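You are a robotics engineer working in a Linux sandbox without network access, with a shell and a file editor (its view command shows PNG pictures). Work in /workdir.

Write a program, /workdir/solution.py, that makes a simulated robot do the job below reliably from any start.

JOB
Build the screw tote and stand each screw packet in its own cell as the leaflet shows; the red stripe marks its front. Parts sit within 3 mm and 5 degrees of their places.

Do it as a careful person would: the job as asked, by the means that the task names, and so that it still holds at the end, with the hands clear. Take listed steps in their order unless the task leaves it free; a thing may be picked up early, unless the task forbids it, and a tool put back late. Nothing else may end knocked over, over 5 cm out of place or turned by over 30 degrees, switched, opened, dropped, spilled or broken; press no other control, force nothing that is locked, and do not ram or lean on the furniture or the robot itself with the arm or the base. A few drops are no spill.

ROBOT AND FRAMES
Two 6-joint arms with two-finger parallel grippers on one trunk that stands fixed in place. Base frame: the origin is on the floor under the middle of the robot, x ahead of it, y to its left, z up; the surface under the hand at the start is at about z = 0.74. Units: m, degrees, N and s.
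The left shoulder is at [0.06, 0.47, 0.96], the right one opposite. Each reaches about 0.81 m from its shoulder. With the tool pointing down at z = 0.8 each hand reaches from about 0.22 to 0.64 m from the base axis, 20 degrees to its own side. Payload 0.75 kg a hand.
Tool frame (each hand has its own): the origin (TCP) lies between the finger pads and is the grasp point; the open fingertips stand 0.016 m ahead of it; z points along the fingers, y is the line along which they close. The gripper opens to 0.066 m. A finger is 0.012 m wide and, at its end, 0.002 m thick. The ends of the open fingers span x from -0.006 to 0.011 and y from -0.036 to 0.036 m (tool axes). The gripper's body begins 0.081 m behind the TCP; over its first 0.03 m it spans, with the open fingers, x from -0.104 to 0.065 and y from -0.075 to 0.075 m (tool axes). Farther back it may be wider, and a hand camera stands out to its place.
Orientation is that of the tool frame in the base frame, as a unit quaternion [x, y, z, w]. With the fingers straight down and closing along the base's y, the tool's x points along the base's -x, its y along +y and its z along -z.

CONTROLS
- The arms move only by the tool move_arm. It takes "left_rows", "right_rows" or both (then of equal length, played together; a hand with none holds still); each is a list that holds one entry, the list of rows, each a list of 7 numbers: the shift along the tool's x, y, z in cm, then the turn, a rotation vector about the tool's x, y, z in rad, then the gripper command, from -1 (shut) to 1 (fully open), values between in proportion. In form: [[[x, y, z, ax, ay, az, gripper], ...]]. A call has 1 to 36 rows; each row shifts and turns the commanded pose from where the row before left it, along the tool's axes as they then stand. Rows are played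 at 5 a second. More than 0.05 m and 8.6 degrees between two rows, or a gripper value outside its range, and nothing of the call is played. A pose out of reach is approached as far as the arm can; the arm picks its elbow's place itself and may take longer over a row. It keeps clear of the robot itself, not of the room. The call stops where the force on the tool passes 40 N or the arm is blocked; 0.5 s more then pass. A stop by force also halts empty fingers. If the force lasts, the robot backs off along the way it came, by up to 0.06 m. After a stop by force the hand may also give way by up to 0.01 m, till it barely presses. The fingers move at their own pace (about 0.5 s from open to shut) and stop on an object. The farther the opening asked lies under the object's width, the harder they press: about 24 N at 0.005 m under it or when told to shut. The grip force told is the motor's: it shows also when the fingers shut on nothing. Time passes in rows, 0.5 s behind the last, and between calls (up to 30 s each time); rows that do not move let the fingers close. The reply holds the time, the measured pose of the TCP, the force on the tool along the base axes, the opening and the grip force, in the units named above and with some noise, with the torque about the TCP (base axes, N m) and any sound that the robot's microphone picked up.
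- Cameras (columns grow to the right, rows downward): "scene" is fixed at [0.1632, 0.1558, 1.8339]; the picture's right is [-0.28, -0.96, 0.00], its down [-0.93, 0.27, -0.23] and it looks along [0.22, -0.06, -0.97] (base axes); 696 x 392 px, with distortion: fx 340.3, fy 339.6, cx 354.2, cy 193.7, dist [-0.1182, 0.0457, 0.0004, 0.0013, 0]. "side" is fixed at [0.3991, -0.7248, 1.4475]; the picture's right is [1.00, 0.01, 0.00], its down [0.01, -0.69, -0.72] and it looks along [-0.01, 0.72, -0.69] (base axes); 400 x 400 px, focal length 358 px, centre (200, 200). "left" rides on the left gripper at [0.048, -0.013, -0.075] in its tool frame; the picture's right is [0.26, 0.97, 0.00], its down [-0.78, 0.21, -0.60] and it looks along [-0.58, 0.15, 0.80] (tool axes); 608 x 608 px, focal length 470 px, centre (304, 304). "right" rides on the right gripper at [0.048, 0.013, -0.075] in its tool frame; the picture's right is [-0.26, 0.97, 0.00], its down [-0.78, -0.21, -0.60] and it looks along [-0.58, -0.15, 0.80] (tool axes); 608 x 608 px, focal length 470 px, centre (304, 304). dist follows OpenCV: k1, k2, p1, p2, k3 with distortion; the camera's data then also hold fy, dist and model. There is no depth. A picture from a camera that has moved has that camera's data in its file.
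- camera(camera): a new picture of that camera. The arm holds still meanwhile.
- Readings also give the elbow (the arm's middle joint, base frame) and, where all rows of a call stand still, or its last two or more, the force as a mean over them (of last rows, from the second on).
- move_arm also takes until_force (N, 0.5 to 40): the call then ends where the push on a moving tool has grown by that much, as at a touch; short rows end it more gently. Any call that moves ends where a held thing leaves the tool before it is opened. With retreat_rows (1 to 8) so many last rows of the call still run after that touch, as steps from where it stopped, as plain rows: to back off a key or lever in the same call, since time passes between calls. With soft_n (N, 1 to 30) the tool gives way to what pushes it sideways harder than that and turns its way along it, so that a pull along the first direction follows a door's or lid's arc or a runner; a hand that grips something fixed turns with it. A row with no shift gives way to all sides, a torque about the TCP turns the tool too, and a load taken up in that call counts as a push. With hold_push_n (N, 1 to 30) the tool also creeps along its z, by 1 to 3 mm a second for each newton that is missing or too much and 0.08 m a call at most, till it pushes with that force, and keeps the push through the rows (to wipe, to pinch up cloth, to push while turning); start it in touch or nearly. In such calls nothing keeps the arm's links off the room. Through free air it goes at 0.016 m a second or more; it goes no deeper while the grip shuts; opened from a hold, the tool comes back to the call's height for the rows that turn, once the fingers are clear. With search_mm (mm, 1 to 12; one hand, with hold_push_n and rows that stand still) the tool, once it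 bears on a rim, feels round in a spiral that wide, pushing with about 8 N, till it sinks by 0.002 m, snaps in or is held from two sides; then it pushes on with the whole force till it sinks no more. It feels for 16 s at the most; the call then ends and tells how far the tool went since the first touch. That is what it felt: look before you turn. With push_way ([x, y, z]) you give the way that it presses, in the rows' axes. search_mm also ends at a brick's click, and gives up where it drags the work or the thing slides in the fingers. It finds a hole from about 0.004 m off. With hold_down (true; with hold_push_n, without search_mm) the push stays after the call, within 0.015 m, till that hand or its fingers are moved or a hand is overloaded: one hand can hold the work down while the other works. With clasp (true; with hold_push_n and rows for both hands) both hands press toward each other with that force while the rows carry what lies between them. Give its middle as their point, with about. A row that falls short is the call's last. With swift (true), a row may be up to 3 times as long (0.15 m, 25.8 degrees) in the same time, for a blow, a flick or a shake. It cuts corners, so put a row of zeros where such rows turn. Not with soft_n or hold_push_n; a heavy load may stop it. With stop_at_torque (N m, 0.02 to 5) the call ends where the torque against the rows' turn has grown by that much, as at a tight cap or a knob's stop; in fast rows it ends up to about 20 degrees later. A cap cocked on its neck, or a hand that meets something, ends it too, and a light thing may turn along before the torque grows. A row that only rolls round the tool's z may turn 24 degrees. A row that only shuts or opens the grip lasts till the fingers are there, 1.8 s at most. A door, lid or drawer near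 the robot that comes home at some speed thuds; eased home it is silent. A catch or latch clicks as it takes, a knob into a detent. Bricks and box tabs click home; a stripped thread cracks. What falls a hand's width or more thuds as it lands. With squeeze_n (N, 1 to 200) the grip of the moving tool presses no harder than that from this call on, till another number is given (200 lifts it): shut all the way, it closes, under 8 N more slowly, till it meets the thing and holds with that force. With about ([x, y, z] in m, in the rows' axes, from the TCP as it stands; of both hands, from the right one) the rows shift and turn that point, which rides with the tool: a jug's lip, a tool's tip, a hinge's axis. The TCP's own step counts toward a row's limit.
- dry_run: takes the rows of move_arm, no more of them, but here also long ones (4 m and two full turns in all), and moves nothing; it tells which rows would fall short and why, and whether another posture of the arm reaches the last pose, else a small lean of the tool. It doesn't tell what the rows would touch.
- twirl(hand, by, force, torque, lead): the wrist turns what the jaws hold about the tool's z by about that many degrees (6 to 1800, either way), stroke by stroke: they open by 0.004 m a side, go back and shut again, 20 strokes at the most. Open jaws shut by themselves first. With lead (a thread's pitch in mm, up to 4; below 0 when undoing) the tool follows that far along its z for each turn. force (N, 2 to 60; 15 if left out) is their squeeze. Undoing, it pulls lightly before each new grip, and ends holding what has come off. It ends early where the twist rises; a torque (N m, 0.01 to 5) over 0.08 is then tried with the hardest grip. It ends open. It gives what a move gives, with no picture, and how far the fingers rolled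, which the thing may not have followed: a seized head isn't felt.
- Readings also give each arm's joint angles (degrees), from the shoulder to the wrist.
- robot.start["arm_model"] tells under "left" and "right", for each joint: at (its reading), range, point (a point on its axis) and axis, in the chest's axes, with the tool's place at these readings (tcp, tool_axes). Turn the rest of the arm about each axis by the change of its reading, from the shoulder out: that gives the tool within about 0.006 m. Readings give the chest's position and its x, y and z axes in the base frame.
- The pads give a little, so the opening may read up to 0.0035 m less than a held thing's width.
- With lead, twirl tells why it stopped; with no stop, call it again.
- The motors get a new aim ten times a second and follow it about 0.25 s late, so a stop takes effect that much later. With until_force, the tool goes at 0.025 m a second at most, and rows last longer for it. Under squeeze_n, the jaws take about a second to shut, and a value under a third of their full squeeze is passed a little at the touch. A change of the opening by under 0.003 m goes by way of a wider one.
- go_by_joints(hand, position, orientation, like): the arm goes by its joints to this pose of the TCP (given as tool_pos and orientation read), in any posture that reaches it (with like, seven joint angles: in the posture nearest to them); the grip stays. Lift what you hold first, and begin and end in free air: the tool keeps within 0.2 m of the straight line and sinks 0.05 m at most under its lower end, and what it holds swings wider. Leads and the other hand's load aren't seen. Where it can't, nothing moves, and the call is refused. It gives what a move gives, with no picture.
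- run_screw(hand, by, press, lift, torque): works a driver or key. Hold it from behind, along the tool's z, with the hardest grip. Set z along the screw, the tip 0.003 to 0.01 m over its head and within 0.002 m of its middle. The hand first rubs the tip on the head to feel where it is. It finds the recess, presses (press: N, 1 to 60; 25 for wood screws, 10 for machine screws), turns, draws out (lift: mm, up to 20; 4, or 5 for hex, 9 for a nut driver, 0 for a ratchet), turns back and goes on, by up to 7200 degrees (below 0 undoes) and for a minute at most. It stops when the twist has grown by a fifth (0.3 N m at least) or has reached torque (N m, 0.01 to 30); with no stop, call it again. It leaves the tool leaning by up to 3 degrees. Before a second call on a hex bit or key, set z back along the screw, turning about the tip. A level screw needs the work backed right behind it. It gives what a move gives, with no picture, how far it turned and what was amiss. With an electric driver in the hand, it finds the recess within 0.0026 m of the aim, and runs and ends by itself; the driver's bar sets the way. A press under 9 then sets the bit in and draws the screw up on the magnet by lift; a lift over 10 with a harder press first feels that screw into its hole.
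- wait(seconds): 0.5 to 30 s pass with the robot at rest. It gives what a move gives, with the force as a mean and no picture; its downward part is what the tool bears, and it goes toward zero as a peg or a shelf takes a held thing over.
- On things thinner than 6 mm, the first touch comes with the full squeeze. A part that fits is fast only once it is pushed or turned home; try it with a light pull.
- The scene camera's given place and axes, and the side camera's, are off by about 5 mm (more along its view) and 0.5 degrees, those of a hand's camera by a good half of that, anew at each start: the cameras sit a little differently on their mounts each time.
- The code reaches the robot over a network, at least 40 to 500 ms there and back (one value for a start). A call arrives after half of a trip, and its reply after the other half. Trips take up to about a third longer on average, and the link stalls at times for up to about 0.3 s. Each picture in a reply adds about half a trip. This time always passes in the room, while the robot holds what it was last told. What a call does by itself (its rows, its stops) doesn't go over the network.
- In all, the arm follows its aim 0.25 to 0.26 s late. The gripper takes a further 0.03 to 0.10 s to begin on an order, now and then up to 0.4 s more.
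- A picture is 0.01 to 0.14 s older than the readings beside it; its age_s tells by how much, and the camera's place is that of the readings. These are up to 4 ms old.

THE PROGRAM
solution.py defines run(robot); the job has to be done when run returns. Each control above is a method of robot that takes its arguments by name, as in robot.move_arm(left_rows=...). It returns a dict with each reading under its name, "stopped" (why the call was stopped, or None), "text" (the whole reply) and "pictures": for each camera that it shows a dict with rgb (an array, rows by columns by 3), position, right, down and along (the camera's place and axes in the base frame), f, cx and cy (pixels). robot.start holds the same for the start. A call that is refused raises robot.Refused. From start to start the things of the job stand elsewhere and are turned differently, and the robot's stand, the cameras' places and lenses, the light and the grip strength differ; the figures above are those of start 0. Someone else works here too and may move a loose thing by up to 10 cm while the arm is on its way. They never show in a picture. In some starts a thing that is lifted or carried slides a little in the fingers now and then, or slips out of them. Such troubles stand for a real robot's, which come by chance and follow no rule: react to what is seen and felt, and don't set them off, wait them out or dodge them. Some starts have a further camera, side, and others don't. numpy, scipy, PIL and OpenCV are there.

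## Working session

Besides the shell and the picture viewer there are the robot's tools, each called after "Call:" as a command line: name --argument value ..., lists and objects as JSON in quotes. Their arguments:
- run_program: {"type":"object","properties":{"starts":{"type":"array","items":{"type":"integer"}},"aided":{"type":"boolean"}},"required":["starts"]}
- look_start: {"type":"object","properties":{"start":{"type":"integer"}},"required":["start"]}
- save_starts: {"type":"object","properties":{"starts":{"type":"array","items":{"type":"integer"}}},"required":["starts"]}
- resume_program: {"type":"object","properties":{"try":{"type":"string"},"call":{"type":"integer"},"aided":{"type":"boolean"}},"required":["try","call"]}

Start 0 reads:
time_s: 0.0
left_tool_pos: [0.2759, 0.0895, 1.0676]
left_orientation: [0.001, 1.0, 0.005, -0.003]
left_wrist_force: [-0.3, -0.2, -0.3]
left_ft_torque: [-0.05, 0.01, 0.03]
left_width: 0.0659
left_grip_force: 0.0
left_joint angles: [60.4, 16.5, 0.0, 66.6, 0.1, 97.6, 60.3]
left_elbow: [0.1301, 0.3461, 1.2309]
right_tool_pos: [0.2726, -0.099, 1.0764]
right_orientation: [0.0, 1.0, -0.005, -0.003]
right_wrist_force: [-0.3, 0.2, 0.0]
right_ft_torque: [-0.03, -0.01, 0.01]
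right_width: 0.0659
right_grip_force: 0.1
right_joint angles: [60.2, 14.5, 0.0, 67.8, 0.0, 98.4, 60.1]
right_elbow: [0.126, -0.355, 1.236]
chest position: [-0.0, -0.0, 0.96]
chest axes: [[1.0, 0.0, 0.0], [0.0, 1.0, 0.0], [0.0, 0.0, 1.0]]
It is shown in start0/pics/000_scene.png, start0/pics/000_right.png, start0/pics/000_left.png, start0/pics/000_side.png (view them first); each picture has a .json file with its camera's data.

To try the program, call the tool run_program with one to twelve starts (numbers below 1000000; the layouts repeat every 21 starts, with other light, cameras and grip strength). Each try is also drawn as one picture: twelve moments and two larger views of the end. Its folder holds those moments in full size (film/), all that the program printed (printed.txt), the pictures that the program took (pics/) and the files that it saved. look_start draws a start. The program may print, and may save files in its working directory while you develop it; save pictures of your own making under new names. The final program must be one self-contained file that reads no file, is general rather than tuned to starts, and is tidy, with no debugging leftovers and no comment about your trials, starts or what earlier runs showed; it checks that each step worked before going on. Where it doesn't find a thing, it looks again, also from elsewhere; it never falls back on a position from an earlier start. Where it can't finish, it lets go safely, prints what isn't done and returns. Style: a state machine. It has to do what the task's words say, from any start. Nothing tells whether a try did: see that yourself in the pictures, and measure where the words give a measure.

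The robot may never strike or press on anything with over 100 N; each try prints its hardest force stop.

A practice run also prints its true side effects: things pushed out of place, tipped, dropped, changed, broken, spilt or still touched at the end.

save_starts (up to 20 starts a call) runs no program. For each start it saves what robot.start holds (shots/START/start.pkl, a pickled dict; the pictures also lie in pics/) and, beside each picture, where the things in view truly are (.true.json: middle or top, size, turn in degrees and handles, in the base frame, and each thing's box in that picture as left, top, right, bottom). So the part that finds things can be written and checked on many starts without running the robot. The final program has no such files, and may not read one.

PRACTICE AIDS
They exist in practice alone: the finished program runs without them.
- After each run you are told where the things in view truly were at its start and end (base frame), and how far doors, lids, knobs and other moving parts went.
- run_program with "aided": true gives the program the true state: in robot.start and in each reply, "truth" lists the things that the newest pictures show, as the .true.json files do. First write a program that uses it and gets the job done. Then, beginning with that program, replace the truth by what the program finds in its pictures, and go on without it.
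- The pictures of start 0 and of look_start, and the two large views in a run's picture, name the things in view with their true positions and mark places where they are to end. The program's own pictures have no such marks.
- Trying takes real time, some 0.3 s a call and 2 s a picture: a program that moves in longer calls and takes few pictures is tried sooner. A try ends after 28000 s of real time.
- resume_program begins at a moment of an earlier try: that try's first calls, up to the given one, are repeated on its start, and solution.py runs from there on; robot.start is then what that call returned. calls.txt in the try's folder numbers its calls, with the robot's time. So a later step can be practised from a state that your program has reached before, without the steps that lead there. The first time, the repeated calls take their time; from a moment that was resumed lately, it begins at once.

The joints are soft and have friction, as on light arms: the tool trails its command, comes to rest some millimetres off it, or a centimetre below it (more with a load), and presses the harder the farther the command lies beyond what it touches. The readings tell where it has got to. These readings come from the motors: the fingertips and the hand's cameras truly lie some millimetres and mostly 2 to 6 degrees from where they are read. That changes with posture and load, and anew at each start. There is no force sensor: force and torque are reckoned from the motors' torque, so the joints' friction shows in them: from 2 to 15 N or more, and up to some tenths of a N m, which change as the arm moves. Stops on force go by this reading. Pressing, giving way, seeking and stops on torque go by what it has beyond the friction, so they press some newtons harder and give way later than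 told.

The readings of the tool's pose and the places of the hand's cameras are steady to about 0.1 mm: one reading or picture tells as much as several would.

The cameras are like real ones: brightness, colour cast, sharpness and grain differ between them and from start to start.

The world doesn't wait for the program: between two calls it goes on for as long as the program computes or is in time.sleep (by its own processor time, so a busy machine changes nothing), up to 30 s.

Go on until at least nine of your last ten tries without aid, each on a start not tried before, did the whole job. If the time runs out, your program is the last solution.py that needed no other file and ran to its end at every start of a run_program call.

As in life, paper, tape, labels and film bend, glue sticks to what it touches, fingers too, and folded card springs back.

```bash
cd /workdir; ls -laR . | head -50; for f in start0/pics/*.json; do echo $f; cat $f; echo; done; nproc; free -g
```

```text
.:
total 16
drwxr-xr-x  4 agent agent 4096 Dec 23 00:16 .
drwxr-xr-x 22 root  root  4096 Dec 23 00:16 ..
drwxr-xr-x  2 agent agent 4096 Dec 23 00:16 pics
drwxr-xr-x  3 agent agent 4096 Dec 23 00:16 start0

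./pics:
total 8
drwxr-xr-x 2 agent agent 4096 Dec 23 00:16 .
drwxr-xr-x 4 agent agent 4096 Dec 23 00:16 ..

./start0:
total 12
drwxr-xr-x 3 agent agent 4096 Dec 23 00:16 .
drwxr-xr-x 4 agent agent 4096 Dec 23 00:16 ..
drwxr-xr-x 2 agent agent 4096 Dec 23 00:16 pics

./start0/pics:
total 1652
drwxr-xr-x 2 agent agent   4096 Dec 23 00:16 .
drwxr-xr-x 3 agent agent   4096 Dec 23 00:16 ..
-rw-r--r-- 1 agent agent    196 Jan  1  1970 000_left.json
-rw-r--r-- 1 agent agent 485937 Jan  1  1970 000_left.png
-rw-r--r-- 1 agent agent    201 Jan  1  1970 000_right.json
-rw-r--r-- 1 agent agent 480807 Jan  1  1970 000_right.png
-rw-r--r-- 1 agent agent    275 Jan  1  1970 000_scene.json
-rw-r--r-- 1 agent agent 420778 Jan  1  1970 000_scene.png
-rw-r--r-- 1 agent agent    198 Jan  1  1970 000_side.json
-rw-r--r-- 1 agent agent 273254 Jan  1  1970 000_side.png
start0/pics/000_left.json
{"position": [0.2282, 0.0752, 1.1419], "right": [-0.2546, 0.967, 0.0107], "down": [0.7804, 0.199, 0.5928], "along": [0.5711, 0.1593, -0.8053], "f": 470.3, "cx": 304.0, "cy": 304.0, "age_s": 0.013}
start0/pics/000_right.json
{"position": [0.2243, -0.0856, 1.1515], "right": [0.2554, 0.9668, -0.0127], "down": [0.7796, -0.1981, 0.5941], "along": [0.5718, -0.1616, -0.8043], "f": 470.3, "cx": 304.0, "cy": 304.0, "age_s": 0.028}
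start0/pics/000_scene.json
{"position": [0.1632, 0.1558, 1.8339], "right": [-0.2801, -0.96, 0.0], "down": [-0.9348, 0.2727, -0.2274], "along": [0.2183, -0.0637, -0.9738], "f": 340.3, "cx": 354.2, "cy": 193.7, "fy": 339.6, "dist": [-0.1182, 0.0457, 0.0004, 0.0013, 0], "model": "radial", "age_s": 0.115}
start0/pics/000_side.json
{"position": [0.3991, -0.7248, 1.4475], "right": [0.9999, 0.0146, 0.0], "down": [0.0101, -0.6906, -0.7232], "along": [-0.0106, 0.7231, -0.6907], "f": 357.8, "cx": 200.0, "cy": 200.0, "age_s": 0.065}
2
               total        used        free      shared  buff/cache   available
Mem:               3           0           3           0           0           3
Swap:              0           0           0
```

View /workdir/start0/pics/000_scene.png

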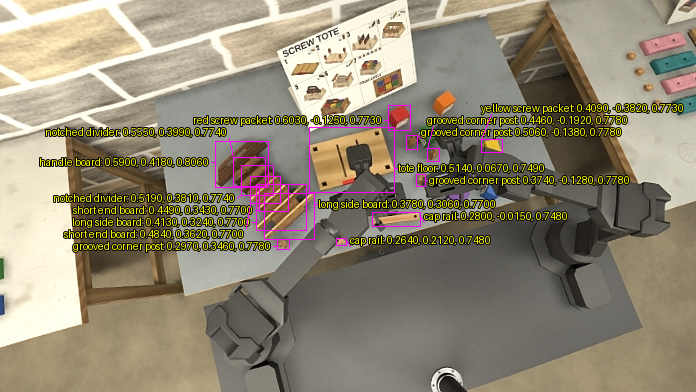

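View /workdir/start0/pics/000_right.png

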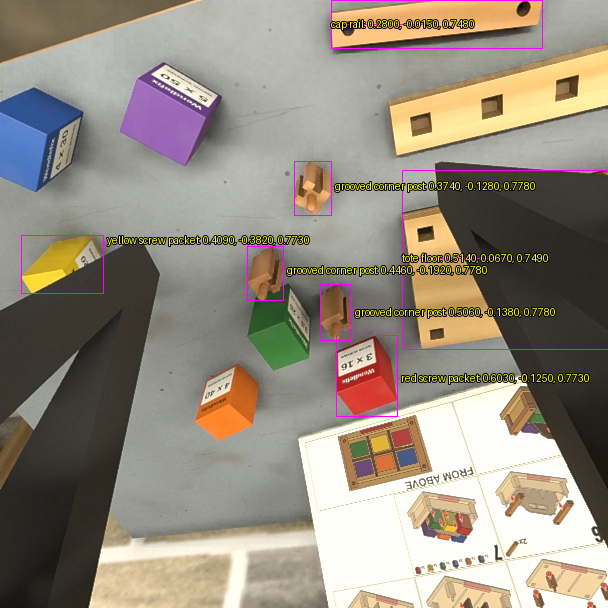

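View /workdir/start0/pics/000_left.png

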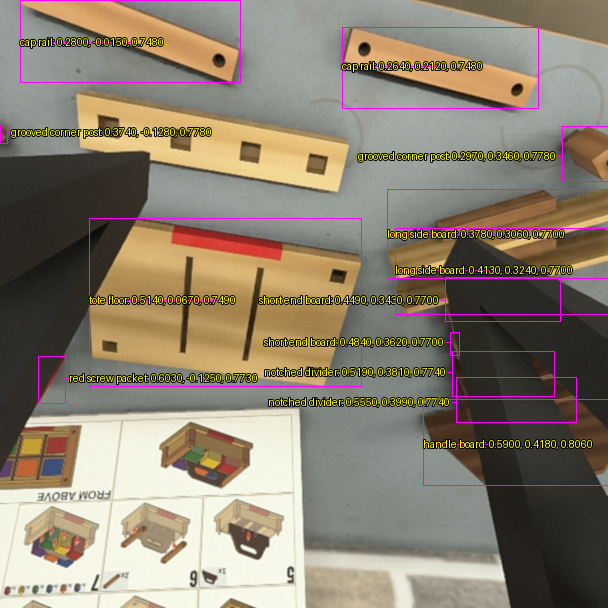

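View /workdir/start0/pics/000_side.png

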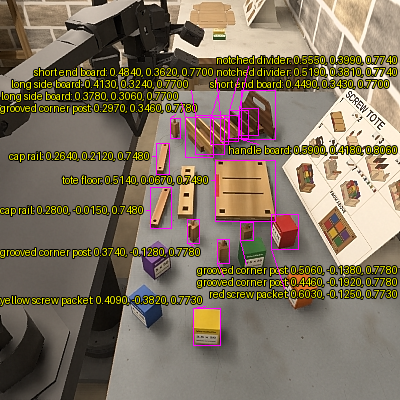

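Call:
save_starts --starts '[0,1,2,3,4,5,6,7,8,9,10,11,12,13,14,15,16,17,18,19]'

```text
shots/0: start.pkl, pics/000_scene.true.json, pics/000_right.true.json, pics/000_left.true.json, pics/000_side.true.json
shots/1: start.pkl, pics/000_scene.true.json, pics/000_right.true.json, pics/000_left.true.json, pics/000_side.true.json
shots/2: start.pkl, pics/000_scene.true.json, pics/000_right.true.json, pics/000_left.true.json, pics/000_side.true.json
shots/3: start.pkl, pics/000_scene.true.json, pics/000_right.true.json, pics/000_left.true.json, pics/000_side.true.json
shots/4: start.pkl, pics/000_scene.true.json, pics/000_right.true.json, pics/000_left.true.json, pics/000_side.true.json
shots/5: start.pkl, pics/000_scene.true.json, pics/000_right.true.json, pics/000_left.true.json, pics/000_side.true.json
shots/6: start.pkl, pics/000_scene.true.json, pics/000_right.true.json, pics/000_left.true.json, pics/000_side.true.json
shots/7: start.pkl, pics/000_scene.true.json, pics/000_right.true.json, pics/000_left.true.json, pics/000_side.true.json
shots/8: start.pkl, pics/000_scene.true.json, pics/000_right.true.json, pics/000_left.true.json, pics/000_side.true.json
shots/9: start.pkl, pics/000_scene.true.json, pics/000_right.true.json, pics/000_left.true.json, pics/000_side.true.json
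shots/10: start.pkl, pics/000_scene.true.json, pics/000_right.true.json, pics/000_left.true.json, pics/000_side.true.json
shots/11: start.pkl, pics/000_scene.true.json, pics/000_right.true.json, pics/000_left.true.json, pics/000_side.true.json
shots/12: start.pkl, pics/000_scene.true.json, pics/000_right.true.json, pics/000_left.true.json, pics/000_side.true.json
shots/13: start.pkl, pics/000_scene.true.json, pics/000_right.true.json, pics/000_left.true.json, pics/000_side.true.json
shots/14: start.pkl, pics/000_scene.true.json, pics/000_right.true.json, pics/000_left.true.json, pics/000_side.true.json
shots/15: start.pkl, pics/000_scene.true.json, pics/000_right.true.json, pics/000_left.true.json, pics/000_side.true.json
shots/16: start.pkl, pics/000_scene.true.json, pics/000_right.true.json, pics/000_left.true.json, pics/000_side.true.json
shots/17: start.pkl, pics/000_scene.true.json, pics/000_right.true.json, pics/000_left.true.json, pics/000_side.true.json
shots/18: start.pkl, pics/000_scene.true.json, pics/000_right.true.json, pics/000_left.true.json, pics/000_side.true.json
shots/19: start.pkl, pics/000_scene.true.json, pics/000_right.true.json, pics/000_left.true.json, pics/000_side.true.json
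```

```bash
cd /workdir; ls -R shots | head -40; cat shots/0/pics/*scene*.true.json; python3 -c "
import pickle
d=pickle.load(open('shots/0/start.pkl','rb'))
for k,v in d.items():
    if k!='pictures': print(k,':',v)
print({k:{kk:(vv if kk!='rgb' else vv.shape) for kk,vv in v.items()} for k,v in d['pictures'].items()})
"; python3 -c "import cv2,scipy,numpy,sys;print(cv2.__version__,scipy.__version__,numpy.__version__,sys.version)"; pip list 2>/dev/null
```

```text
shots:
0
1
10
11
12
13
14
15
16
17
18
19
2
3
4
5
6
7
8
9

shots/0:
pics
start.pkl

shots/0/pics:
000_left.json
000_left.png
000_left.true.json
000_right.json
000_right.png
000_right.true.json
000_scene.json
000_scene.png
000_scene.true.json
000_side.json
000_side.png
000_side.true.json

{"time_s": 0.0, "things": [{"name": "tote floor", "centre": [0.514, 0.067, 0.749], "size": [0.25, 0.16, 0.018], "yaw": -91.0, "tilt": 0, "foot_top_z": [0.74, 0.758], "box": [309, 127, 394, 192]}, {"name": "grooved corner post", "centre": [0.297, 0.346, 0.778], "size": [0.022, 0.022, 0.077], "yaw": -127.0, "tilt": 0, "foot_top_z": [0.74, 0.817], "box": [277, 239, 289, 249]}, {"name": "grooved corner post", "centre": [0.374, -0.128, 0.778], "size": [0.022, 0.022, 0.077], "yaw": -45.0, "tilt": 0, "foot_top_z": [0.74, 0.817], "box": [416, 174, 425, 186]}, {"name": "grooved corner post", "centre": [0.506, -0.138, 0.778], "size": [0.022, 0.022, 0.077], "yaw": -160.0, "tilt": 0, "foot_top_z": [0.74, 0.817], "box": [406, 135, 417, 149]}, {"name": "grooved corner post", "centre": [0.446, -0.192, 0.778], "size": [0.022, 0.022, 0.077], "yaw": -165.0, "tilt": 0, "foot_top_z": [0.74, 0.817], "box": [427, 148, 439, 161]}, {"name": "long side board", "centre": [0.378, 0.306, 0.77], "size": [0.201, 0.006, 0.044], "yaw": -62.0, "tilt": 0, "foot_top_z":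 [0.748, 0.792], "box": [264, 193, 314, 239]}, {"name": "short end board", "centre": [0.449, 0.343, 0.77], "size": [0.111, 0.006, 0.044], "yaw": -62.0, "tilt": 0, "foot_top_z": [0.748, 0.792], "box": [259, 184, 288, 211]}, {"name": "notched divider", "centre": [0.519, 0.381, 0.774], "size": [0.116, 0.006, 0.053], "yaw": -62.0, "tilt": 0, "foot_top_z": [0.748, 0.801], "box": [241, 165, 273, 195]}, {"name": "cap rail", "centre": [0.264, 0.212, 0.748], "size": [0.148, 0.022, 0.016], "yaw": -92.0, "tilt": 0, "foot_top_z": [0.74, 0.756], "box": [336, 238, 346, 245]}, {"name": "long side board", "centre": [0.413, 0.324, 0.77], "size": [0.201, 0.006, 0.044], "yaw": -62.0, "tilt": 0, "foot_top_z": [0.748, 0.792], "box": [256, 184, 306, 230]}, {"name": "short end board", "centre": [0.484, 0.362, 0.77], "size": [0.111, 0.006, 0.044], "yaw": -62.0, "tilt": 0, "foot_top_z": [0.748, 0.792], "box": [250, 176, 280, 203]}, {"name": "notched divider", "centre": [0.555, 0.399, 0.774], "size": [0.116, 0.006, 0.053], "yaw": -62.0, "tilt": 0, "foot_top_z": [0.748, 0.801], "box": [233, 157, 265, 186]}, {"name": "cap rail", "centre": [0.28, -0.015, 0.748], "size": [0.148, 0.022, 0.016], "yaw": -99.0, "tilt": 0, "foot_top_z": [0.74, 0.756], "box": [372, 212, 420, 226]}, {"name": "handle board", "centre": [0.59, 0.418, 0.806], "size": [0.206, 0.006, 0.116], "yaw": -62.0, "tilt": 0, "foot_top_z": [0.748, 0.864], "box": [215, 141, 268, 187]}, {"name": "red screw packet", "centre": [0.603, -0.125, 0.773], "size": [0.052, 0.042, 0.066], "yaw": -74.0, "tilt": 0, "foot_top_z": [0.74, 0.806], "box": [388, 105, 410, 130]}, {"name": "yellow screw packet", "centre": [0.409, -0.382, 0.773], "size": [0.052, 0.042, 0.066], "yaw": 177.0, "tilt": 0, "foot_top_z": [0.74, 0.806], "box": [481, 139, 502, 152]}]}stopped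 : None
text : time_s: 0.0
left_tool_pos: [0.2759, 0.0895, 1.0676]
left_orientation: [0.001, 1.0, 0.005, -0.003]
left_wrist_force: [-0.3, -0.2, -0.3]
left_ft_torque: [-0.05, 0.01, 0.03]
left_width: 0.0659
left_grip_force: 0.0
left_joint angles: [60.4, 16.5, 0.0, 66.6, 0.1, 97.6, 60.3]
left_elbow: [0.1301, 0.3461, 1.2309]
right_tool_pos: [0.2726, -0.099, 1.0764]
right_orientation: [0.0, 1.0, -0.005, -0.003]
right_wrist_force: [-0.3, 0.2, 0.0]
right_ft_torque: [-0.03, -0.01, 0.01]
right_width: 0.0659
right_grip_force: 0.1
right_joint angles: [60.2, 14.5, 0.0, 67.8, 0.0, 98.4, 60.1]
right_elbow: [0.126, -0.355, 1.236]
chest position: [-0.0, -0.0, 0.96]
chest axes: [[1.0, 0.0, 0.0], [0.0, 1.0, 0.0], [0.0, 0.0, 1.0]]
time_s : 0.0
left_tool_pos : [0.2759, 0.0895, 1.0676]
left_orientation : [0.001, 1.0, 0.005, -0.003]
left_wrist_force : [-0.3, -0.2, -0.3]
left_ft_torque : [-0.05, 0.01, 0.03]
left_width : 0.0659
left_grip_force : 0.0
left_joint angles : [60.4, 16.5, 0.0, 66.6, 0.1, 97.6, 60.3]
left_elbow : [0.1301, 0.3461, 1.2309]
right_tool_pos : [0.2726, -0.099, 1.0764]
right_orientation : [0.0, 1.0, -0.005, -0.003]
right_wrist_force : [-0.3, 0.2, 0.0]
right_ft_torque : [-0.03, -0.01, 0.01]
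right_width : 0.0659
right_grip_force : 0.1
right_joint angles : [60.2, 14.5, 0.0, 67.8, 0.0, 98.4, 60.1]
right_elbow : [0.126, -0.355, 1.236]
chest position : [-0.0, -0.0, 0.96]
chest axes : [[1.0, 0.0, 0.0], [0.0, 1.0, 0.0], [0.0, 0.0, 1.0]]
arm_model : {'left': {'at': [60.41, 16.47, 0.0, 66.6, 0.08, 97.63, 60.3], 'range': [[-175.0, 175.0], [-104.0, 70.0], [0.0, 0.0], [2.0, 178.0], [-175.0, 175.0], [-105.0, 126.0], [-175.0, 175.0]], 'point': [[0.06, 0.47, -0.048], [0.06, 0.47, 0.0], [0.06, 0.47, 0.0], [0.1302, 0.3464, 0.2708], [0.2282, 0.1737, 0.2949], [0.2772, 0.0874, 0.307], [0.2765, 0.0885, 0.2023]], 'axis': [[0.0, 0.0, -1.0], [0.8696, 0.4938, 0.0], [0.0, 0.0, 0.0], [0.8696, 0.4938, 0.0], [-0.4902, 0.8632, -0.1207], [0.8697, 0.4936, -0.0014], [0.0072, -0.0099, 0.9999]], 'slides': [False, False, False, False, False, False, False], 'tcp': [0.2759, 0.0894, 0.1073], 'tool_axes': [[-1.0, 0.0014, 0.0064], [0.0014, 1.0, 0.0099], [-0.0064, 0.0099, -0.9999]]}, 'right': {'at': [60.19, 14.49, 0.0, 67.75, 0.01, 98.44, 60.12], 'range': [[-175.0, 175.0], [-104.0, 70.0], [0.0, 0.0], [2.0, 178.0], [-175.0, 175.0], [-105.0, 126.0], [-175.0, 175.0]], 'point': [[0.06, -0.47, -0.0481], [0.06, -0.47, 0.0], [0.06, -0.47, 0.0], [0.126, -0.3548, 0.2756], [0.2245, -0.1829, 0.3026], [0.2737, -0.0969, 0.3161], [0.2731, -0.098, 0.2113]], 'axis': [[0.0, 0.0, 1.0], [-0.8677, 0.4971, 0.0], [0.0, 0.0, 0.0], [-0.8677, 0.4971, 0.0], [0.4925, 0.8598, 0.135], [-0.8677, 0.497, 0.0003], [-0.0062, -0.0103, -0.9999]], 'slides': [False, False, False, False, False, False, False], 'tcp': [0.2726, -0.099, 0.1163], 'tool_axes': [[-1.0, -0.0005, 0.0054], [-0.0005, 0.9999, -0.0103], [-0.0054, -0.0103, -0.9999]]}}
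{'scene': {'position': array([0.1632, 0.1558, 1.8339]), 'right': array([-0.2801, -0.96  ,  0.    ]), 'down': array([-0.9348,  0.2727, -0.2274]), 'along': array([ 0.2183, -0.0637, -0.9738]), 'f': 340.3, 'cx': 354.2, 'cy': 193.7, 'fy': 339.6, 'dist': array([-0.1182,  0.0457,  0.0004,  0.0013,  0.    ]), 'model': 'radial', 'age_s': 0.115, 'rgb': (392, 696, 3)}, 'right': {'position': array([ 0.2243, -0.0856,  1.1515]), 'right': array([ 0.2554,  0.9668, -0.0127]), 'down': array([ 0.7796, -0.1981,  0.5941]), 'along': array([ 0.5718, -0.1616, -0.8043]), 'f': 470.3, 'cx': 304.0, 'cy': 304.0, 'age_s': 0.028, 'rgb': (608, 608, 3)}, 'left': {'position': array([0.2282, 0.0752, 1.1419]), 'right': array([-0.2546,  0.967 ,  0.0107]), 'down': array([0.7804, 0.199 , 0.5928]), 'along': array([ 0.5711,  0.1593, -0.8053]), 'f': 470.3, 'cx': 304.0, 'cy': 304.0, 'age_s': 0.013, 'rgb': (608, 608, 3)}, 'side': {'position': array([ 0.3991, -0.7248,  1.4475]), 'right': array([0.9999, 0.0146, 0.    ]), 'down': array([ 0.0101, -0.6906, -0.7232]), 'along': array([-0.0106,  0.7231, -0.6907]), 'f': 357.8, 'cx': 200.0, 'cy': 200.0, 'age_s': 0.065, 'rgb': (400, 400, 3)}}
4.12.0 1.16.1 2.3.5 3.13.15 (main, Aug  5 2026, 12:25:43) [GCC 15.3.0]
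```

```bash
cd /workdir; mkdir -p v; cat > mont.py <<'E'
import sys,cv2,numpy as np
def mont(ims,cols,scale=1,out='v/m.png',labels=None):
    ims=[cv2.imread(i) if isinstance(i,str) else i for i in ims]
    ims=[cv2.resize(i,None,fx=scale,fy=scale,interpolation=cv2.INTER_CUBIC if scale>1 else cv2.INTER_AREA) for i in ims]
    h=max(i.shape[0] for i in ims);w=max(i.shape[1] for i in ims)
    rows=(len(ims)+cols-1)//cols
    M=np.zeros((rows*h,cols*w,3),np.uint8)
    for k,i in enumerate(ims):
        M[k//cols*h:k//cols*h+i.shape[0],k%cols*w:k%cols*w+i.shape[1]]=i
        if labels: cv2.putText(M,str(labels[k]),(k%cols*w+3,k//cols*h+16),0,0.55,(0,255,255),2)
    cv2.imwrite(out,M)
if __name__=='__main__':
    mont(sys.argv[4:],int(sys.argv[2]),float(sys.argv[3]),sys.argv[1])
E
python3 - <<'E'
import json,glob
for s in range(20):
    th={}
    for f in glob.glob(f'shots/{s}/pics/*.true.json'):
        for t in json.load(open(f))['things']:
            th[(t['name'],tuple(t['centre']))]=t
    print('---',s,len(th))
    for k in sorted(th): 
        t=th[k]
        if s<3 or t['name'] in('tote floor','handle board'): print(t['name'],t['centre'],t['size'],t['yaw'],t['tilt'], {a:b for a,b in t.items() if a not in('name','centre','size','yaw','tilt','box','foot_top_z')})
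E
python3 mont.py v/m.png 2 1.3 shots/{0,1,2,3,4,5}/pics/000_scene.png
```

```text
--- 0 16
cap rail [0.264, 0.212, 0.748] [0.148, 0.022, 0.016] -92.0 0 {}
cap rail [0.28, -0.015, 0.748] [0.148, 0.022, 0.016] -99.0 0 {}
grooved corner post [0.297, 0.346, 0.778] [0.022, 0.022, 0.077] -127.0 0 {}
grooved corner post [0.374, -0.128, 0.778] [0.022, 0.022, 0.077] -45.0 0 {}
grooved corner post [0.446, -0.192, 0.778] [0.022, 0.022, 0.077] -165.0 0 {}
grooved corner post [0.506, -0.138, 0.778] [0.022, 0.022, 0.077] -160.0 0 {}
handle board [0.59, 0.418, 0.806] [0.206, 0.006, 0.116] -62.0 0 {}
long side board [0.378, 0.306, 0.77] [0.201, 0.006, 0.044] -62.0 0 {}
long side board [0.413, 0.324, 0.77] [0.201, 0.006, 0.044] -62.0 0 {}
notched divider [0.519, 0.381, 0.774] [0.116, 0.006, 0.053] -62.0 0 {}
notched divider [0.555, 0.399, 0.774] [0.116, 0.006, 0.053] -62.0 0 {}
red screw packet [0.603, -0.125, 0.773] [0.052, 0.042, 0.066] -74.0 0 {}
short end board [0.449, 0.343, 0.77] [0.111, 0.006, 0.044] -62.0 0 {}
short end board [0.484, 0.362, 0.77] [0.111, 0.006, 0.044] -62.0 0 {}
tote floor [0.514, 0.067, 0.749] [0.25, 0.16, 0.018] -91.0 0 {}
yellow screw packet [0.409, -0.382, 0.773] [0.052, 0.042, 0.066] 177.0 0 {}
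--- 1 16
cap rail [0.261, 0.166, 0.748] [0.148, 0.022, 0.016] -92.0 0 {}
cap rail [0.297, -0.08, 0.748] [0.148, 0.022, 0.016] 31.0 0 {}
grooved corner post [0.35, 0.123, 0.784] [0.022, 0.022, 0.077] -91.0 0 {}
grooved corner post [0.396, -0.174, 0.778] [0.022, 0.022, 0.077] 82.0 0 {}
grooved corner post [0.429, 0.304, 0.778] [0.022, 0.022, 0.077] 85.0 0 {}
grooved corner post [0.567, -0.151, 0.778] [0.022, 0.022, 0.077] 63.0 0 {}
handle board [0.557, 0.425, 0.806] [0.206, 0.006, 0.116] -85.0 0 {}
long side board [0.318, 0.406, 0.77] [0.201, 0.006, 0.044] -85.0 0 {}
long side board [0.358, 0.409, 0.77] [0.201, 0.006, 0.044] -85.0 0 {}
notched divider [0.478, 0.418, 0.774] [0.116, 0.006, 0.053] -85.0 0 {}
notched divider [0.517, 0.422, 0.774] [0.116, 0.006, 0.053] -85.0 0 {}
red screw packet [0.628, -0.131, 0.773] [0.052, 0.042, 0.066] 62.0 0 {}
short end board [0.398, 0.412, 0.77] [0.111, 0.006, 0.044] -85.0 0 {}
short end board [0.438, 0.415, 0.77] [0.111, 0.006, 0.044] -85.0 0 {}
tote floor [0.491, 0.053, 0.749] [0.25, 0.16, 0.018] -83.0 0 {}
yellow screw packet [0.488, -0.131, 0.773] [0.052, 0.042, 0.066] -52.0 0 {}
--- 2 16
cap rail [0.313, 0.125, 0.748] [0.148, 0.022, 0.016] 91.0 0 {}
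cap rail [0.491, -0.254, 0.748] [0.148, 0.022, 0.016] -7.0 0 {}
grooved corner post [0.317, 0.006, 0.778] [0.022, 0.022, 0.077] 54.0 0 {}
grooved corner post [0.329, -0.114, 0.778] [0.022, 0.022, 0.077] 34.0 0 {}
grooved corner post [0.41, 0.087, 0.778] [0.022, 0.022, 0.077] -75.0 0 {}
grooved corner post [0.482, 0.119, 0.778] [0.022, 0.022, 0.077] 31.0 0 {}
handle board [0.613, 0.237, 0.806] [0.206, 0.006, 0.116] -86.0 0 {}
long side board [0.373, 0.22, 0.77] [0.201, 0.006, 0.044] -86.0 0 {}
long side board [0.413, 0.223, 0.77] [0.201, 0.006, 0.044] -86.0 0 {}
notched divider [0.533, 0.232, 0.774] [0.116, 0.006, 0.053] -86.0 0 {}
notched divider [0.573, 0.235, 0.774] [0.116, 0.006, 0.053] -86.0 0 {}
red screw packet [0.539, -0.487, 0.773] [0.052, 0.042, 0.066] 47.0 0 {}
short end board [0.453, 0.226, 0.77] [0.111, 0.006, 0.044] -86.0 0 {}
short end board [0.493, 0.229, 0.77] [0.111, 0.006, 0.044] -86.0 0 {}
tote floor [0.552, -0.067, 0.749] [0.25, 0.16, 0.018] -90.0 0 {}
yellow screw packet [0.38, -0.335, 0.773] [0.052, 0.042, 0.066] 69.0 0 {}
--- 3 16
handle board [0.659, 0.382, 0.806] [0.206, 0.006, 0.116] -96.0 0 {}
tote floor [0.593, 0.099, 0.749] [0.25, 0.16, 0.018] -90.0 0 {}
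--- 4 16
handle board [0.588, 0.301, 0.806] [0.206, 0.006, 0.116] -96.0 0 {}
tote floor [0.473, 0.08, 0.749] [0.25, 0.16, 0.018] -89.0 0 {}
--- 5 16
handle board [0.598, 0.363, 0.806] [0.206, 0.006, 0.116] -69.0 0 {}
tote floor [0.471, 0.026, 0.749] [0.25, 0.16, 0.018] -90.0 0 {}
--- 6 16
handle board [0.566, 0.317, 0.806] [0.206, 0.006, 0.116] -91.0 0 {}
tote floor [0.533, 0.023, 0.749] [0.25, 0.16, 0.018] -96.0 0 {}
--- 7 16
handle board [0.6, 0.237, 0.806] [0.206, 0.006, 0.116] -95.0 0 {}
tote floor [0.497, -0.048, 0.749] [0.25, 0.16, 0.018] -85.0 0 {}
--- 8 16
handle board [0.599, 0.286, 0.806] [0.206, 0.006, 0.116] -105.0 0 {}
tote floor [0.549, 0.006, 0.749] [0.25, 0.16, 0.018] -91.0 0 {}
--- 9 16
handle board [0.609, 0.356, 0.806] [0.206, 0.006, 0.116] -90.0 0 {}
tote floor [0.549, 0.023, 0.749] [0.25, 0.16, 0.018] -88.0 0 {}
--- 10 16
handle board [0.639, 0.418, 0.806] [0.206, 0.006, 0.116] -97.0 0 {}
tote floor [0.578, 0.113, 0.749] [0.25, 0.16, 0.018] -101.0 0 {}
--- 11 16
handle board [0.571, 0.571, 0.806] [0.206, 0.006, 0.116] -74.0 0 {}
tote floor [0.471, 0.242, 0.749] [0.25, 0.16, 0.018] -89.0 0 {}
--- 12 16
handle board [0.556, 0.331, 0.806] [0.206, 0.006, 0.116] -87.0 0 {}
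tote floor [0.44, 0.013, 0.749] [0.25, 0.16, 0.018] -92.0 0 {}
--- 13 16
handle board [0.625, 0.286, 0.806] [0.206, 0.006, 0.116] -106.0 0 {}
tote floor [0.533, 0.004, 0.749] [0.25, 0.16, 0.018] -94.0 0 {}
--- 14 16
handle board [0.583, 0.338, 0.806] [0.206, 0.006, 0.116] -79.0 0 {}
tote floor [0.478, -0.007, 0.749] [0.25, 0.16, 0.018] -91.0 0 {}
--- 15 16
handle board [0.632, 0.375, 0.806] [0.206, 0.006, 0.116] -102.0 0 {}
tote floor [0.552, 0.105, 0.749] [0.25, 0.16, 0.018] 89.0 0 {}
--- 16 16
handle board [0.595, 0.29, 0.806] [0.206, 0.006, 0.116] -105.0 0 {}
tote floor [0.498, 0.04, 0.749] [0.25, 0.16, 0.018] -91.0 0 {}
--- 17 16
handle board [0.627, 0.291, 0.806] [0.206, 0.006, 0.116] -86.0 0 {}
tote floor [0.532, 0.029, 0.749] [0.25, 0.16, 0.018] -90.0 0 {}
--- 18 16
handle board [0.646, 0.418, 0.806] [0.206, 0.006, 0.116] -82.0 0 {}
tote floor [0.583, 0.104, 0.749] [0.25, 0.16, 0.018] -92.0 0 {}
--- 19 16
handle board [0.555, 0.356, 0.806] [0.206, 0.006, 0.116] -86.0 0 {}
tote floor [0.534, 0.046, 0.749] [0.25, 0.16, 0.018] -91.0 0 {}
```

View /workdir/v/m.png

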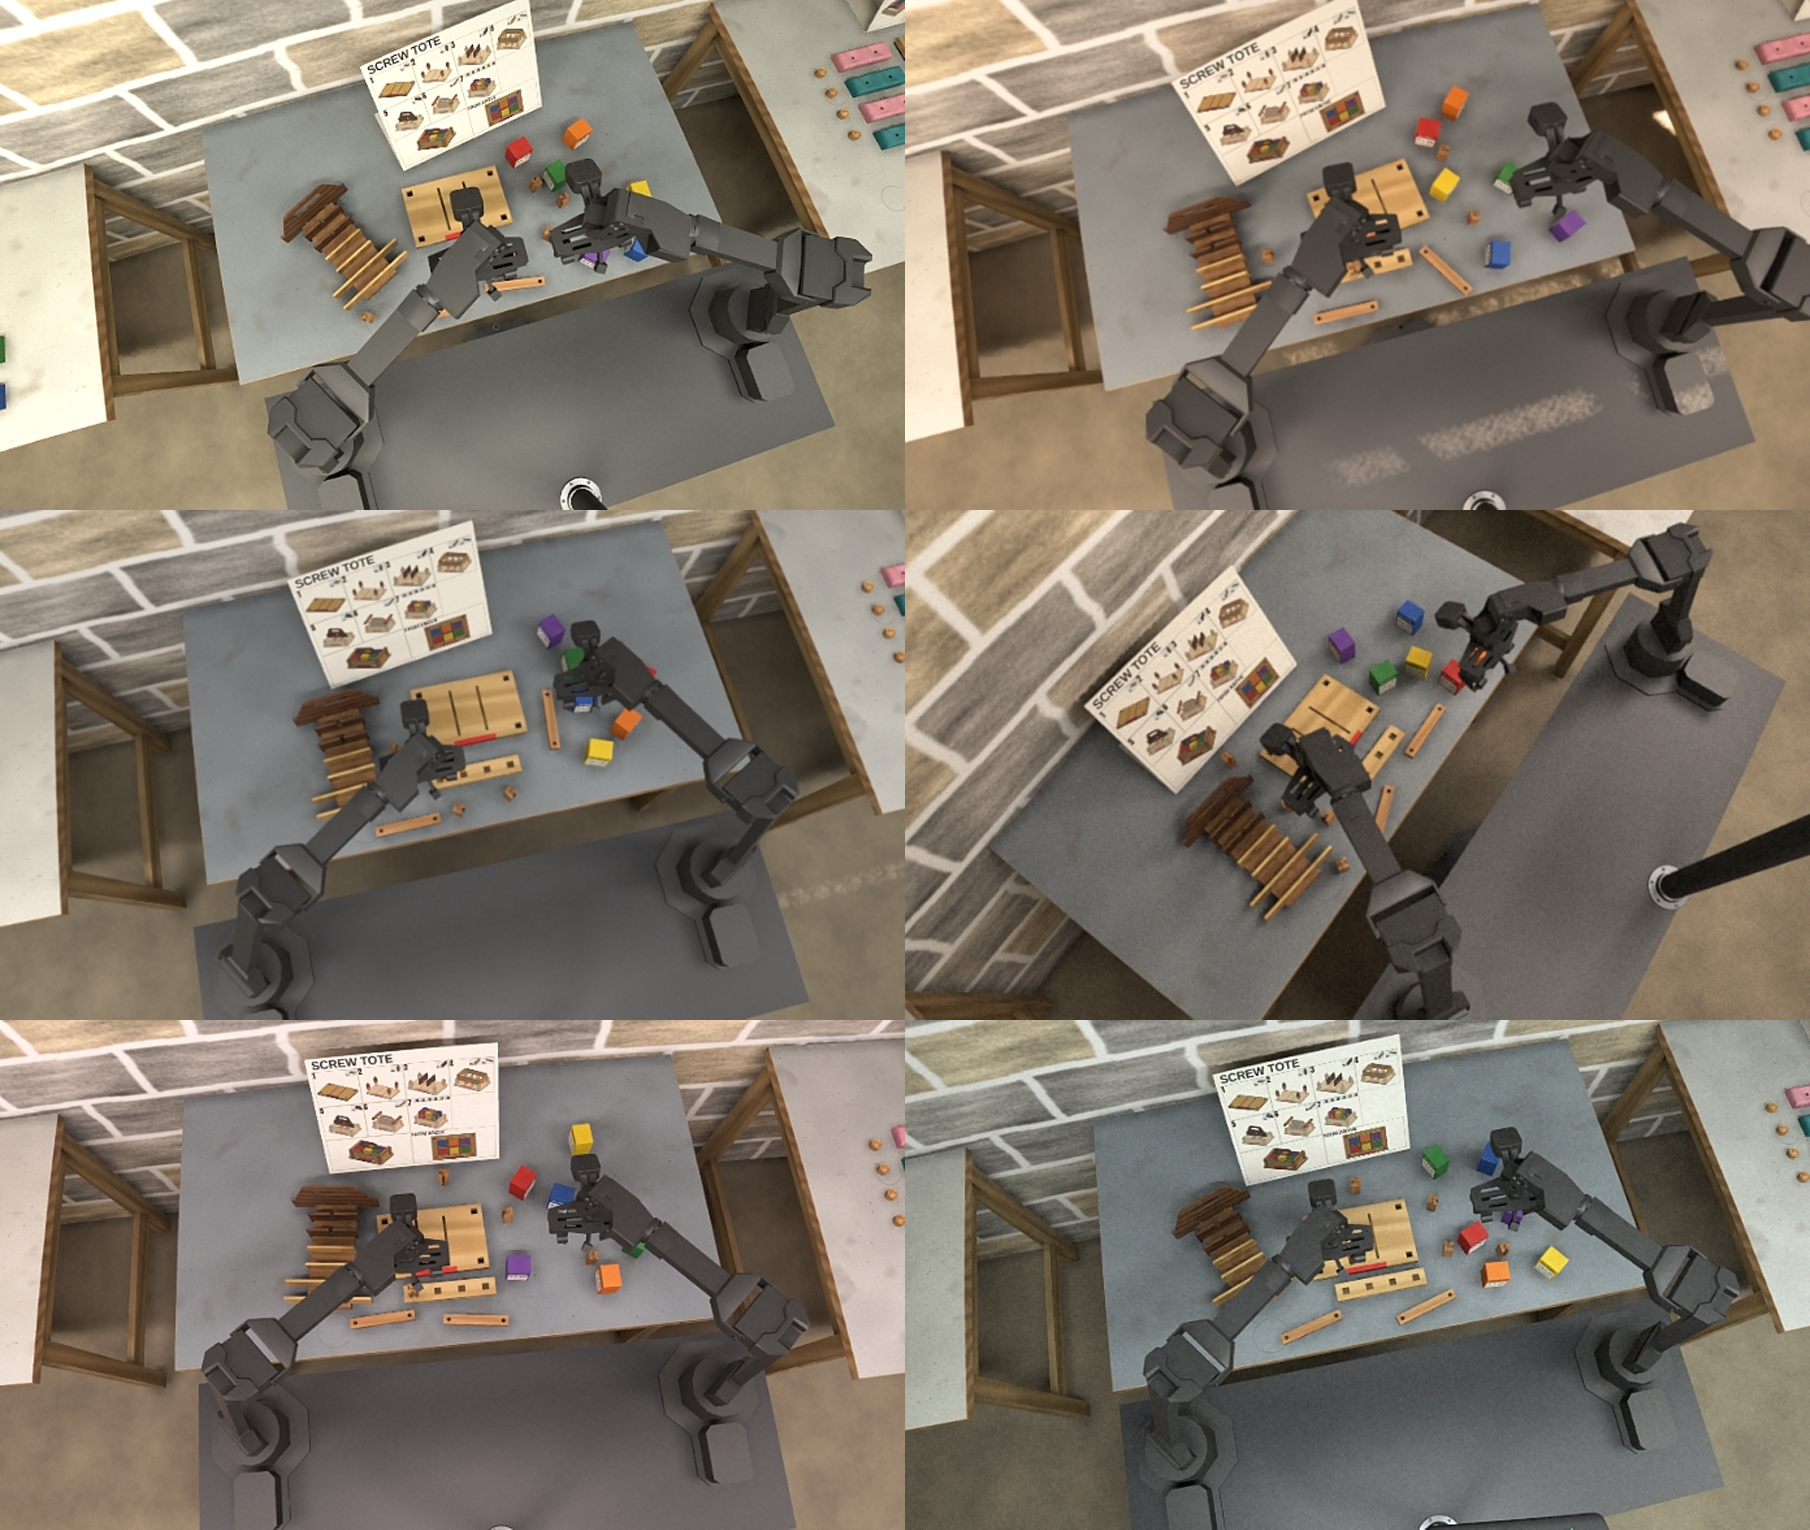

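```bash
cd /workdir; cat > ortho.py <<'E'
import numpy as np,cv2,pickle
def proj(p,P):
    P=np.asarray(P,float);d=P-np.array(p['position'])
    z=d@np.array(p['along']);x=d@np.array(p['right'])/z;y=d@np.array(p['down'])/z
    if 'dist' in p:
        k1,k2,p1,p2,k3=p['dist'];r=x*x+y*y;g=1+k1*r+k2*r*r+k3*r**3
        x,y=x*g+2*p1*x*y+p2*(r+2*x*x),y*g+p1*(r+2*y*y)+2*p2*x*y
    return np.stack([p['f']*x+p['cx'],p.get('fy',p['f'])*y+p['cy']],-1)
def ortho(p,z=0.75,res=0.003,x=(0.9,0.15),y=(0.72,-0.65)):
    X,Y=np.meshgrid(np.arange(x[0],x[1],-res),np.arange(y[0],y[1],-res),indexing='ij')
    uv=proj(p,np.stack([X,Y,X*0+z],-1)).astype(np.float32)
    return cv2.remap(p['rgb'][...,::-1].copy(),uv[...,0]-.5,uv[...,1]-.5,cv2.INTER_CUBIC)
E
python3 - <<'E'
from ortho import *;from mont import mont
ims=[]
for s in range(20):
    d=pickle.load(open(f'shots/{s}/start.pkl','rb'))
    p=d['pictures']
    print(s,{k:(v['rgb'].shape[:2],v['f']) for k,v in p.items()},p['scene']['position'],d['left_tool_pos'],d['right_tool_pos'], 'dist' in p['left'])
    if s>=5: ims.append(ortho(p['scene']))
mont(ims,3,1,labels=list(range(5,20)))
E
```

```text
0 {'scene': ((392, 696), 340.3), 'right': ((608, 608), 470.3), 'left': ((608, 608), 470.3), 'side': ((400, 400), 357.8)} [0.1632 0.1558 1.8339] [0.2759, 0.0895, 1.0676] [0.2726, -0.099, 1.0764] False
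1 {'scene': ((392, 696), 373.9), 'right': ((608, 608), 470.3), 'left': ((608, 608), 470.3), 'side': ((400, 400), 549.5)} [0.1776 0.1451 1.8539] [0.3328, 0.1199, 1.049] [0.3551, -0.2211, 1.0566] False
2 {'scene': ((392, 696), 481.2), 'right': ((608, 608), 470.3), 'left': ((608, 608), 470.3), 'side': ((400, 400), 383.2)} [0.0326 0.0613 2.135 ] [0.3464, 0.0715, 0.9959] [0.4299, -0.2764, 0.9976] False
3 {'scene': ((392, 696), 481.2), 'right': ((608, 608), 470.3), 'left': ((608, 608), 470.3), 'side': ((400, 400), 549.5)} [0.1924 0.5161 2.0626] [0.4375, 0.2689, 0.9961] [0.3378, -0.1054, 0.9915] False
4 {'scene': ((392, 696), 481.2), 'right': ((608, 608), 470.3), 'left': ((608, 608), 470.3), 'side': ((400, 400), 531.2)} [-0.0075  0.0584  2.1519] [0.3326, 0.1217, 0.9886] [0.3621, -0.2093, 1.0208] False
5 {'scene': ((392, 696), 481.2), 'right': ((608, 608), 470.3), 'left': ((608, 608), 470.3), 'side': ((400, 400), 549.5)} [-0.0363  0.1147  2.1486] [0.3387, 0.1038, 1.0275] [0.3475, -0.2324, 1.0829] False
6 {'scene': ((392, 696), 379.0), 'right': ((608, 608), 470.3), 'left': ((608, 608), 470.3), 'side': ((400, 400), 378.7)} [0.293  0.028  1.8796] [0.3456, 0.0793, 1.041] [0.3871, -0.2861, 1.0311] False
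7 {'scene': ((392, 696), 460.3), 'right': ((608, 608), 470.3), 'left': ((608, 608), 470.3), 'side': ((400, 400), 437.3)} [-0.0816  0.0851  2.094 ] [0.2836, 0.0631, 1.053] [0.3578, -0.2946, 0.9868] False
8 {'scene': ((392, 696), 351.0), 'right': ((608, 608), 470.3), 'left': ((608, 608), 470.3), 'side': ((400, 400), 549.5)} [ 0.2754 -0.3     1.798 ] [0.333, 0.1188, 0.9892] [0.3597, -0.2132, 0.9872] False
9 {'scene': ((392, 696), 467.4), 'right': ((608, 608), 470.3), 'left': ((608, 608), 470.3), 'side': ((400, 400), 549.5)} [0.2311 0.0828 2.2639] [0.3334, 0.12, 0.9822] [0.3966, -0.2219, 0.9878] False
10 {'scene': ((392, 696), 342.8), 'right': ((608, 608), 470.3), 'left': ((608, 608), 470.3), 'side': ((400, 400), 406.0)} [0.2778 0.1462 1.8554] [0.4384, 0.2446, 0.9749] [0.3372, -0.108, 0.991] False
11 {'scene': ((392, 696), 481.2), 'right': ((608, 608), 470.3), 'left': ((608, 608), 470.3), 'side': ((400, 400), 386.8)} [-0.086  -0.0808  2.1294] [0.3789, 0.248, 1.07] [0.3475, -0.0647, 0.9884] False
12 {'scene': ((392, 696), 416.2), 'right': ((608, 608), 470.3), 'left': ((608, 608), 470.3), 'side': ((400, 400), 369.0)} [-0.0032 -0.1962  1.852 ] [0.3501, 0.0506, 0.9947] [0.4649, -0.3327, 0.9937] False
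13 {'scene': ((392, 696), 442.9), 'right': ((608, 608), 470.3), 'left': ((608, 608), 470.3), 'side': ((400, 400), 390.5)} [ 0.0683 -0.0579  1.8565] [0.3481, 0.0631, 0.9839] [0.4372, -0.3052, 1.0324] False
14 {'scene': ((392, 696), 481.2), 'right': ((608, 608), 470.3), 'left': ((608, 608), 470.3), 'side': ((400, 400), 476.2)} [-0.0087  0.3626  2.1629] [0.3518, 0.0407, 1.0106] [0.4338, -0.2953, 1.0035] False
15 {'scene': ((392, 696), 386.9), 'right': ((608, 608), 470.3), 'left': ((608, 608), 470.3), 'side': ((400, 400), 395.5)} [0.2623 0.1863 1.9228] [0.3916, 0.1463, 0.9549] [0.3681, -0.1977, 0.9883] False
16 {'scene': ((392, 696), 332.0), 'right': ((608, 608), 470.3), 'left': ((608, 608), 470.3), 'side': ((400, 400), 402.7)} [0.2157 0.0799 1.8573] [0.3181, 0.1552, 1.0416] [0.3874, -0.1578, 0.9749] False
17 {'scene': ((392, 696), 476.6), 'right': ((608, 608), 470.3), 'left': ((608, 608), 470.3), 'side': ((400, 400), 388.5)} [0.1444 0.2146 2.1644] [0.2792, 0.0798, 1.0547] [0.3587, -0.2154, 1.0363] False
18 {'scene': ((392, 696), 481.2), 'right': ((608, 608), 470.3), 'left': ((608, 608), 470.3), 'side': ((400, 400), 432.2)} [0.1352 0.1113 2.1916] [0.4095, 0.2956, 1.0381] [0.3421, -0.0895, 0.9758] False
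19 {'scene': ((392, 696), 481.2), 'right': ((608, 608), 470.3), 'left': ((608, 608), 470.3), 'side': ((400, 400), 377.0)} [ 0.0733 -0.0362  2.1214] [0.3334, 0.1196, 1.0417] [0.3641, -0.2062, 1.0458] False
```

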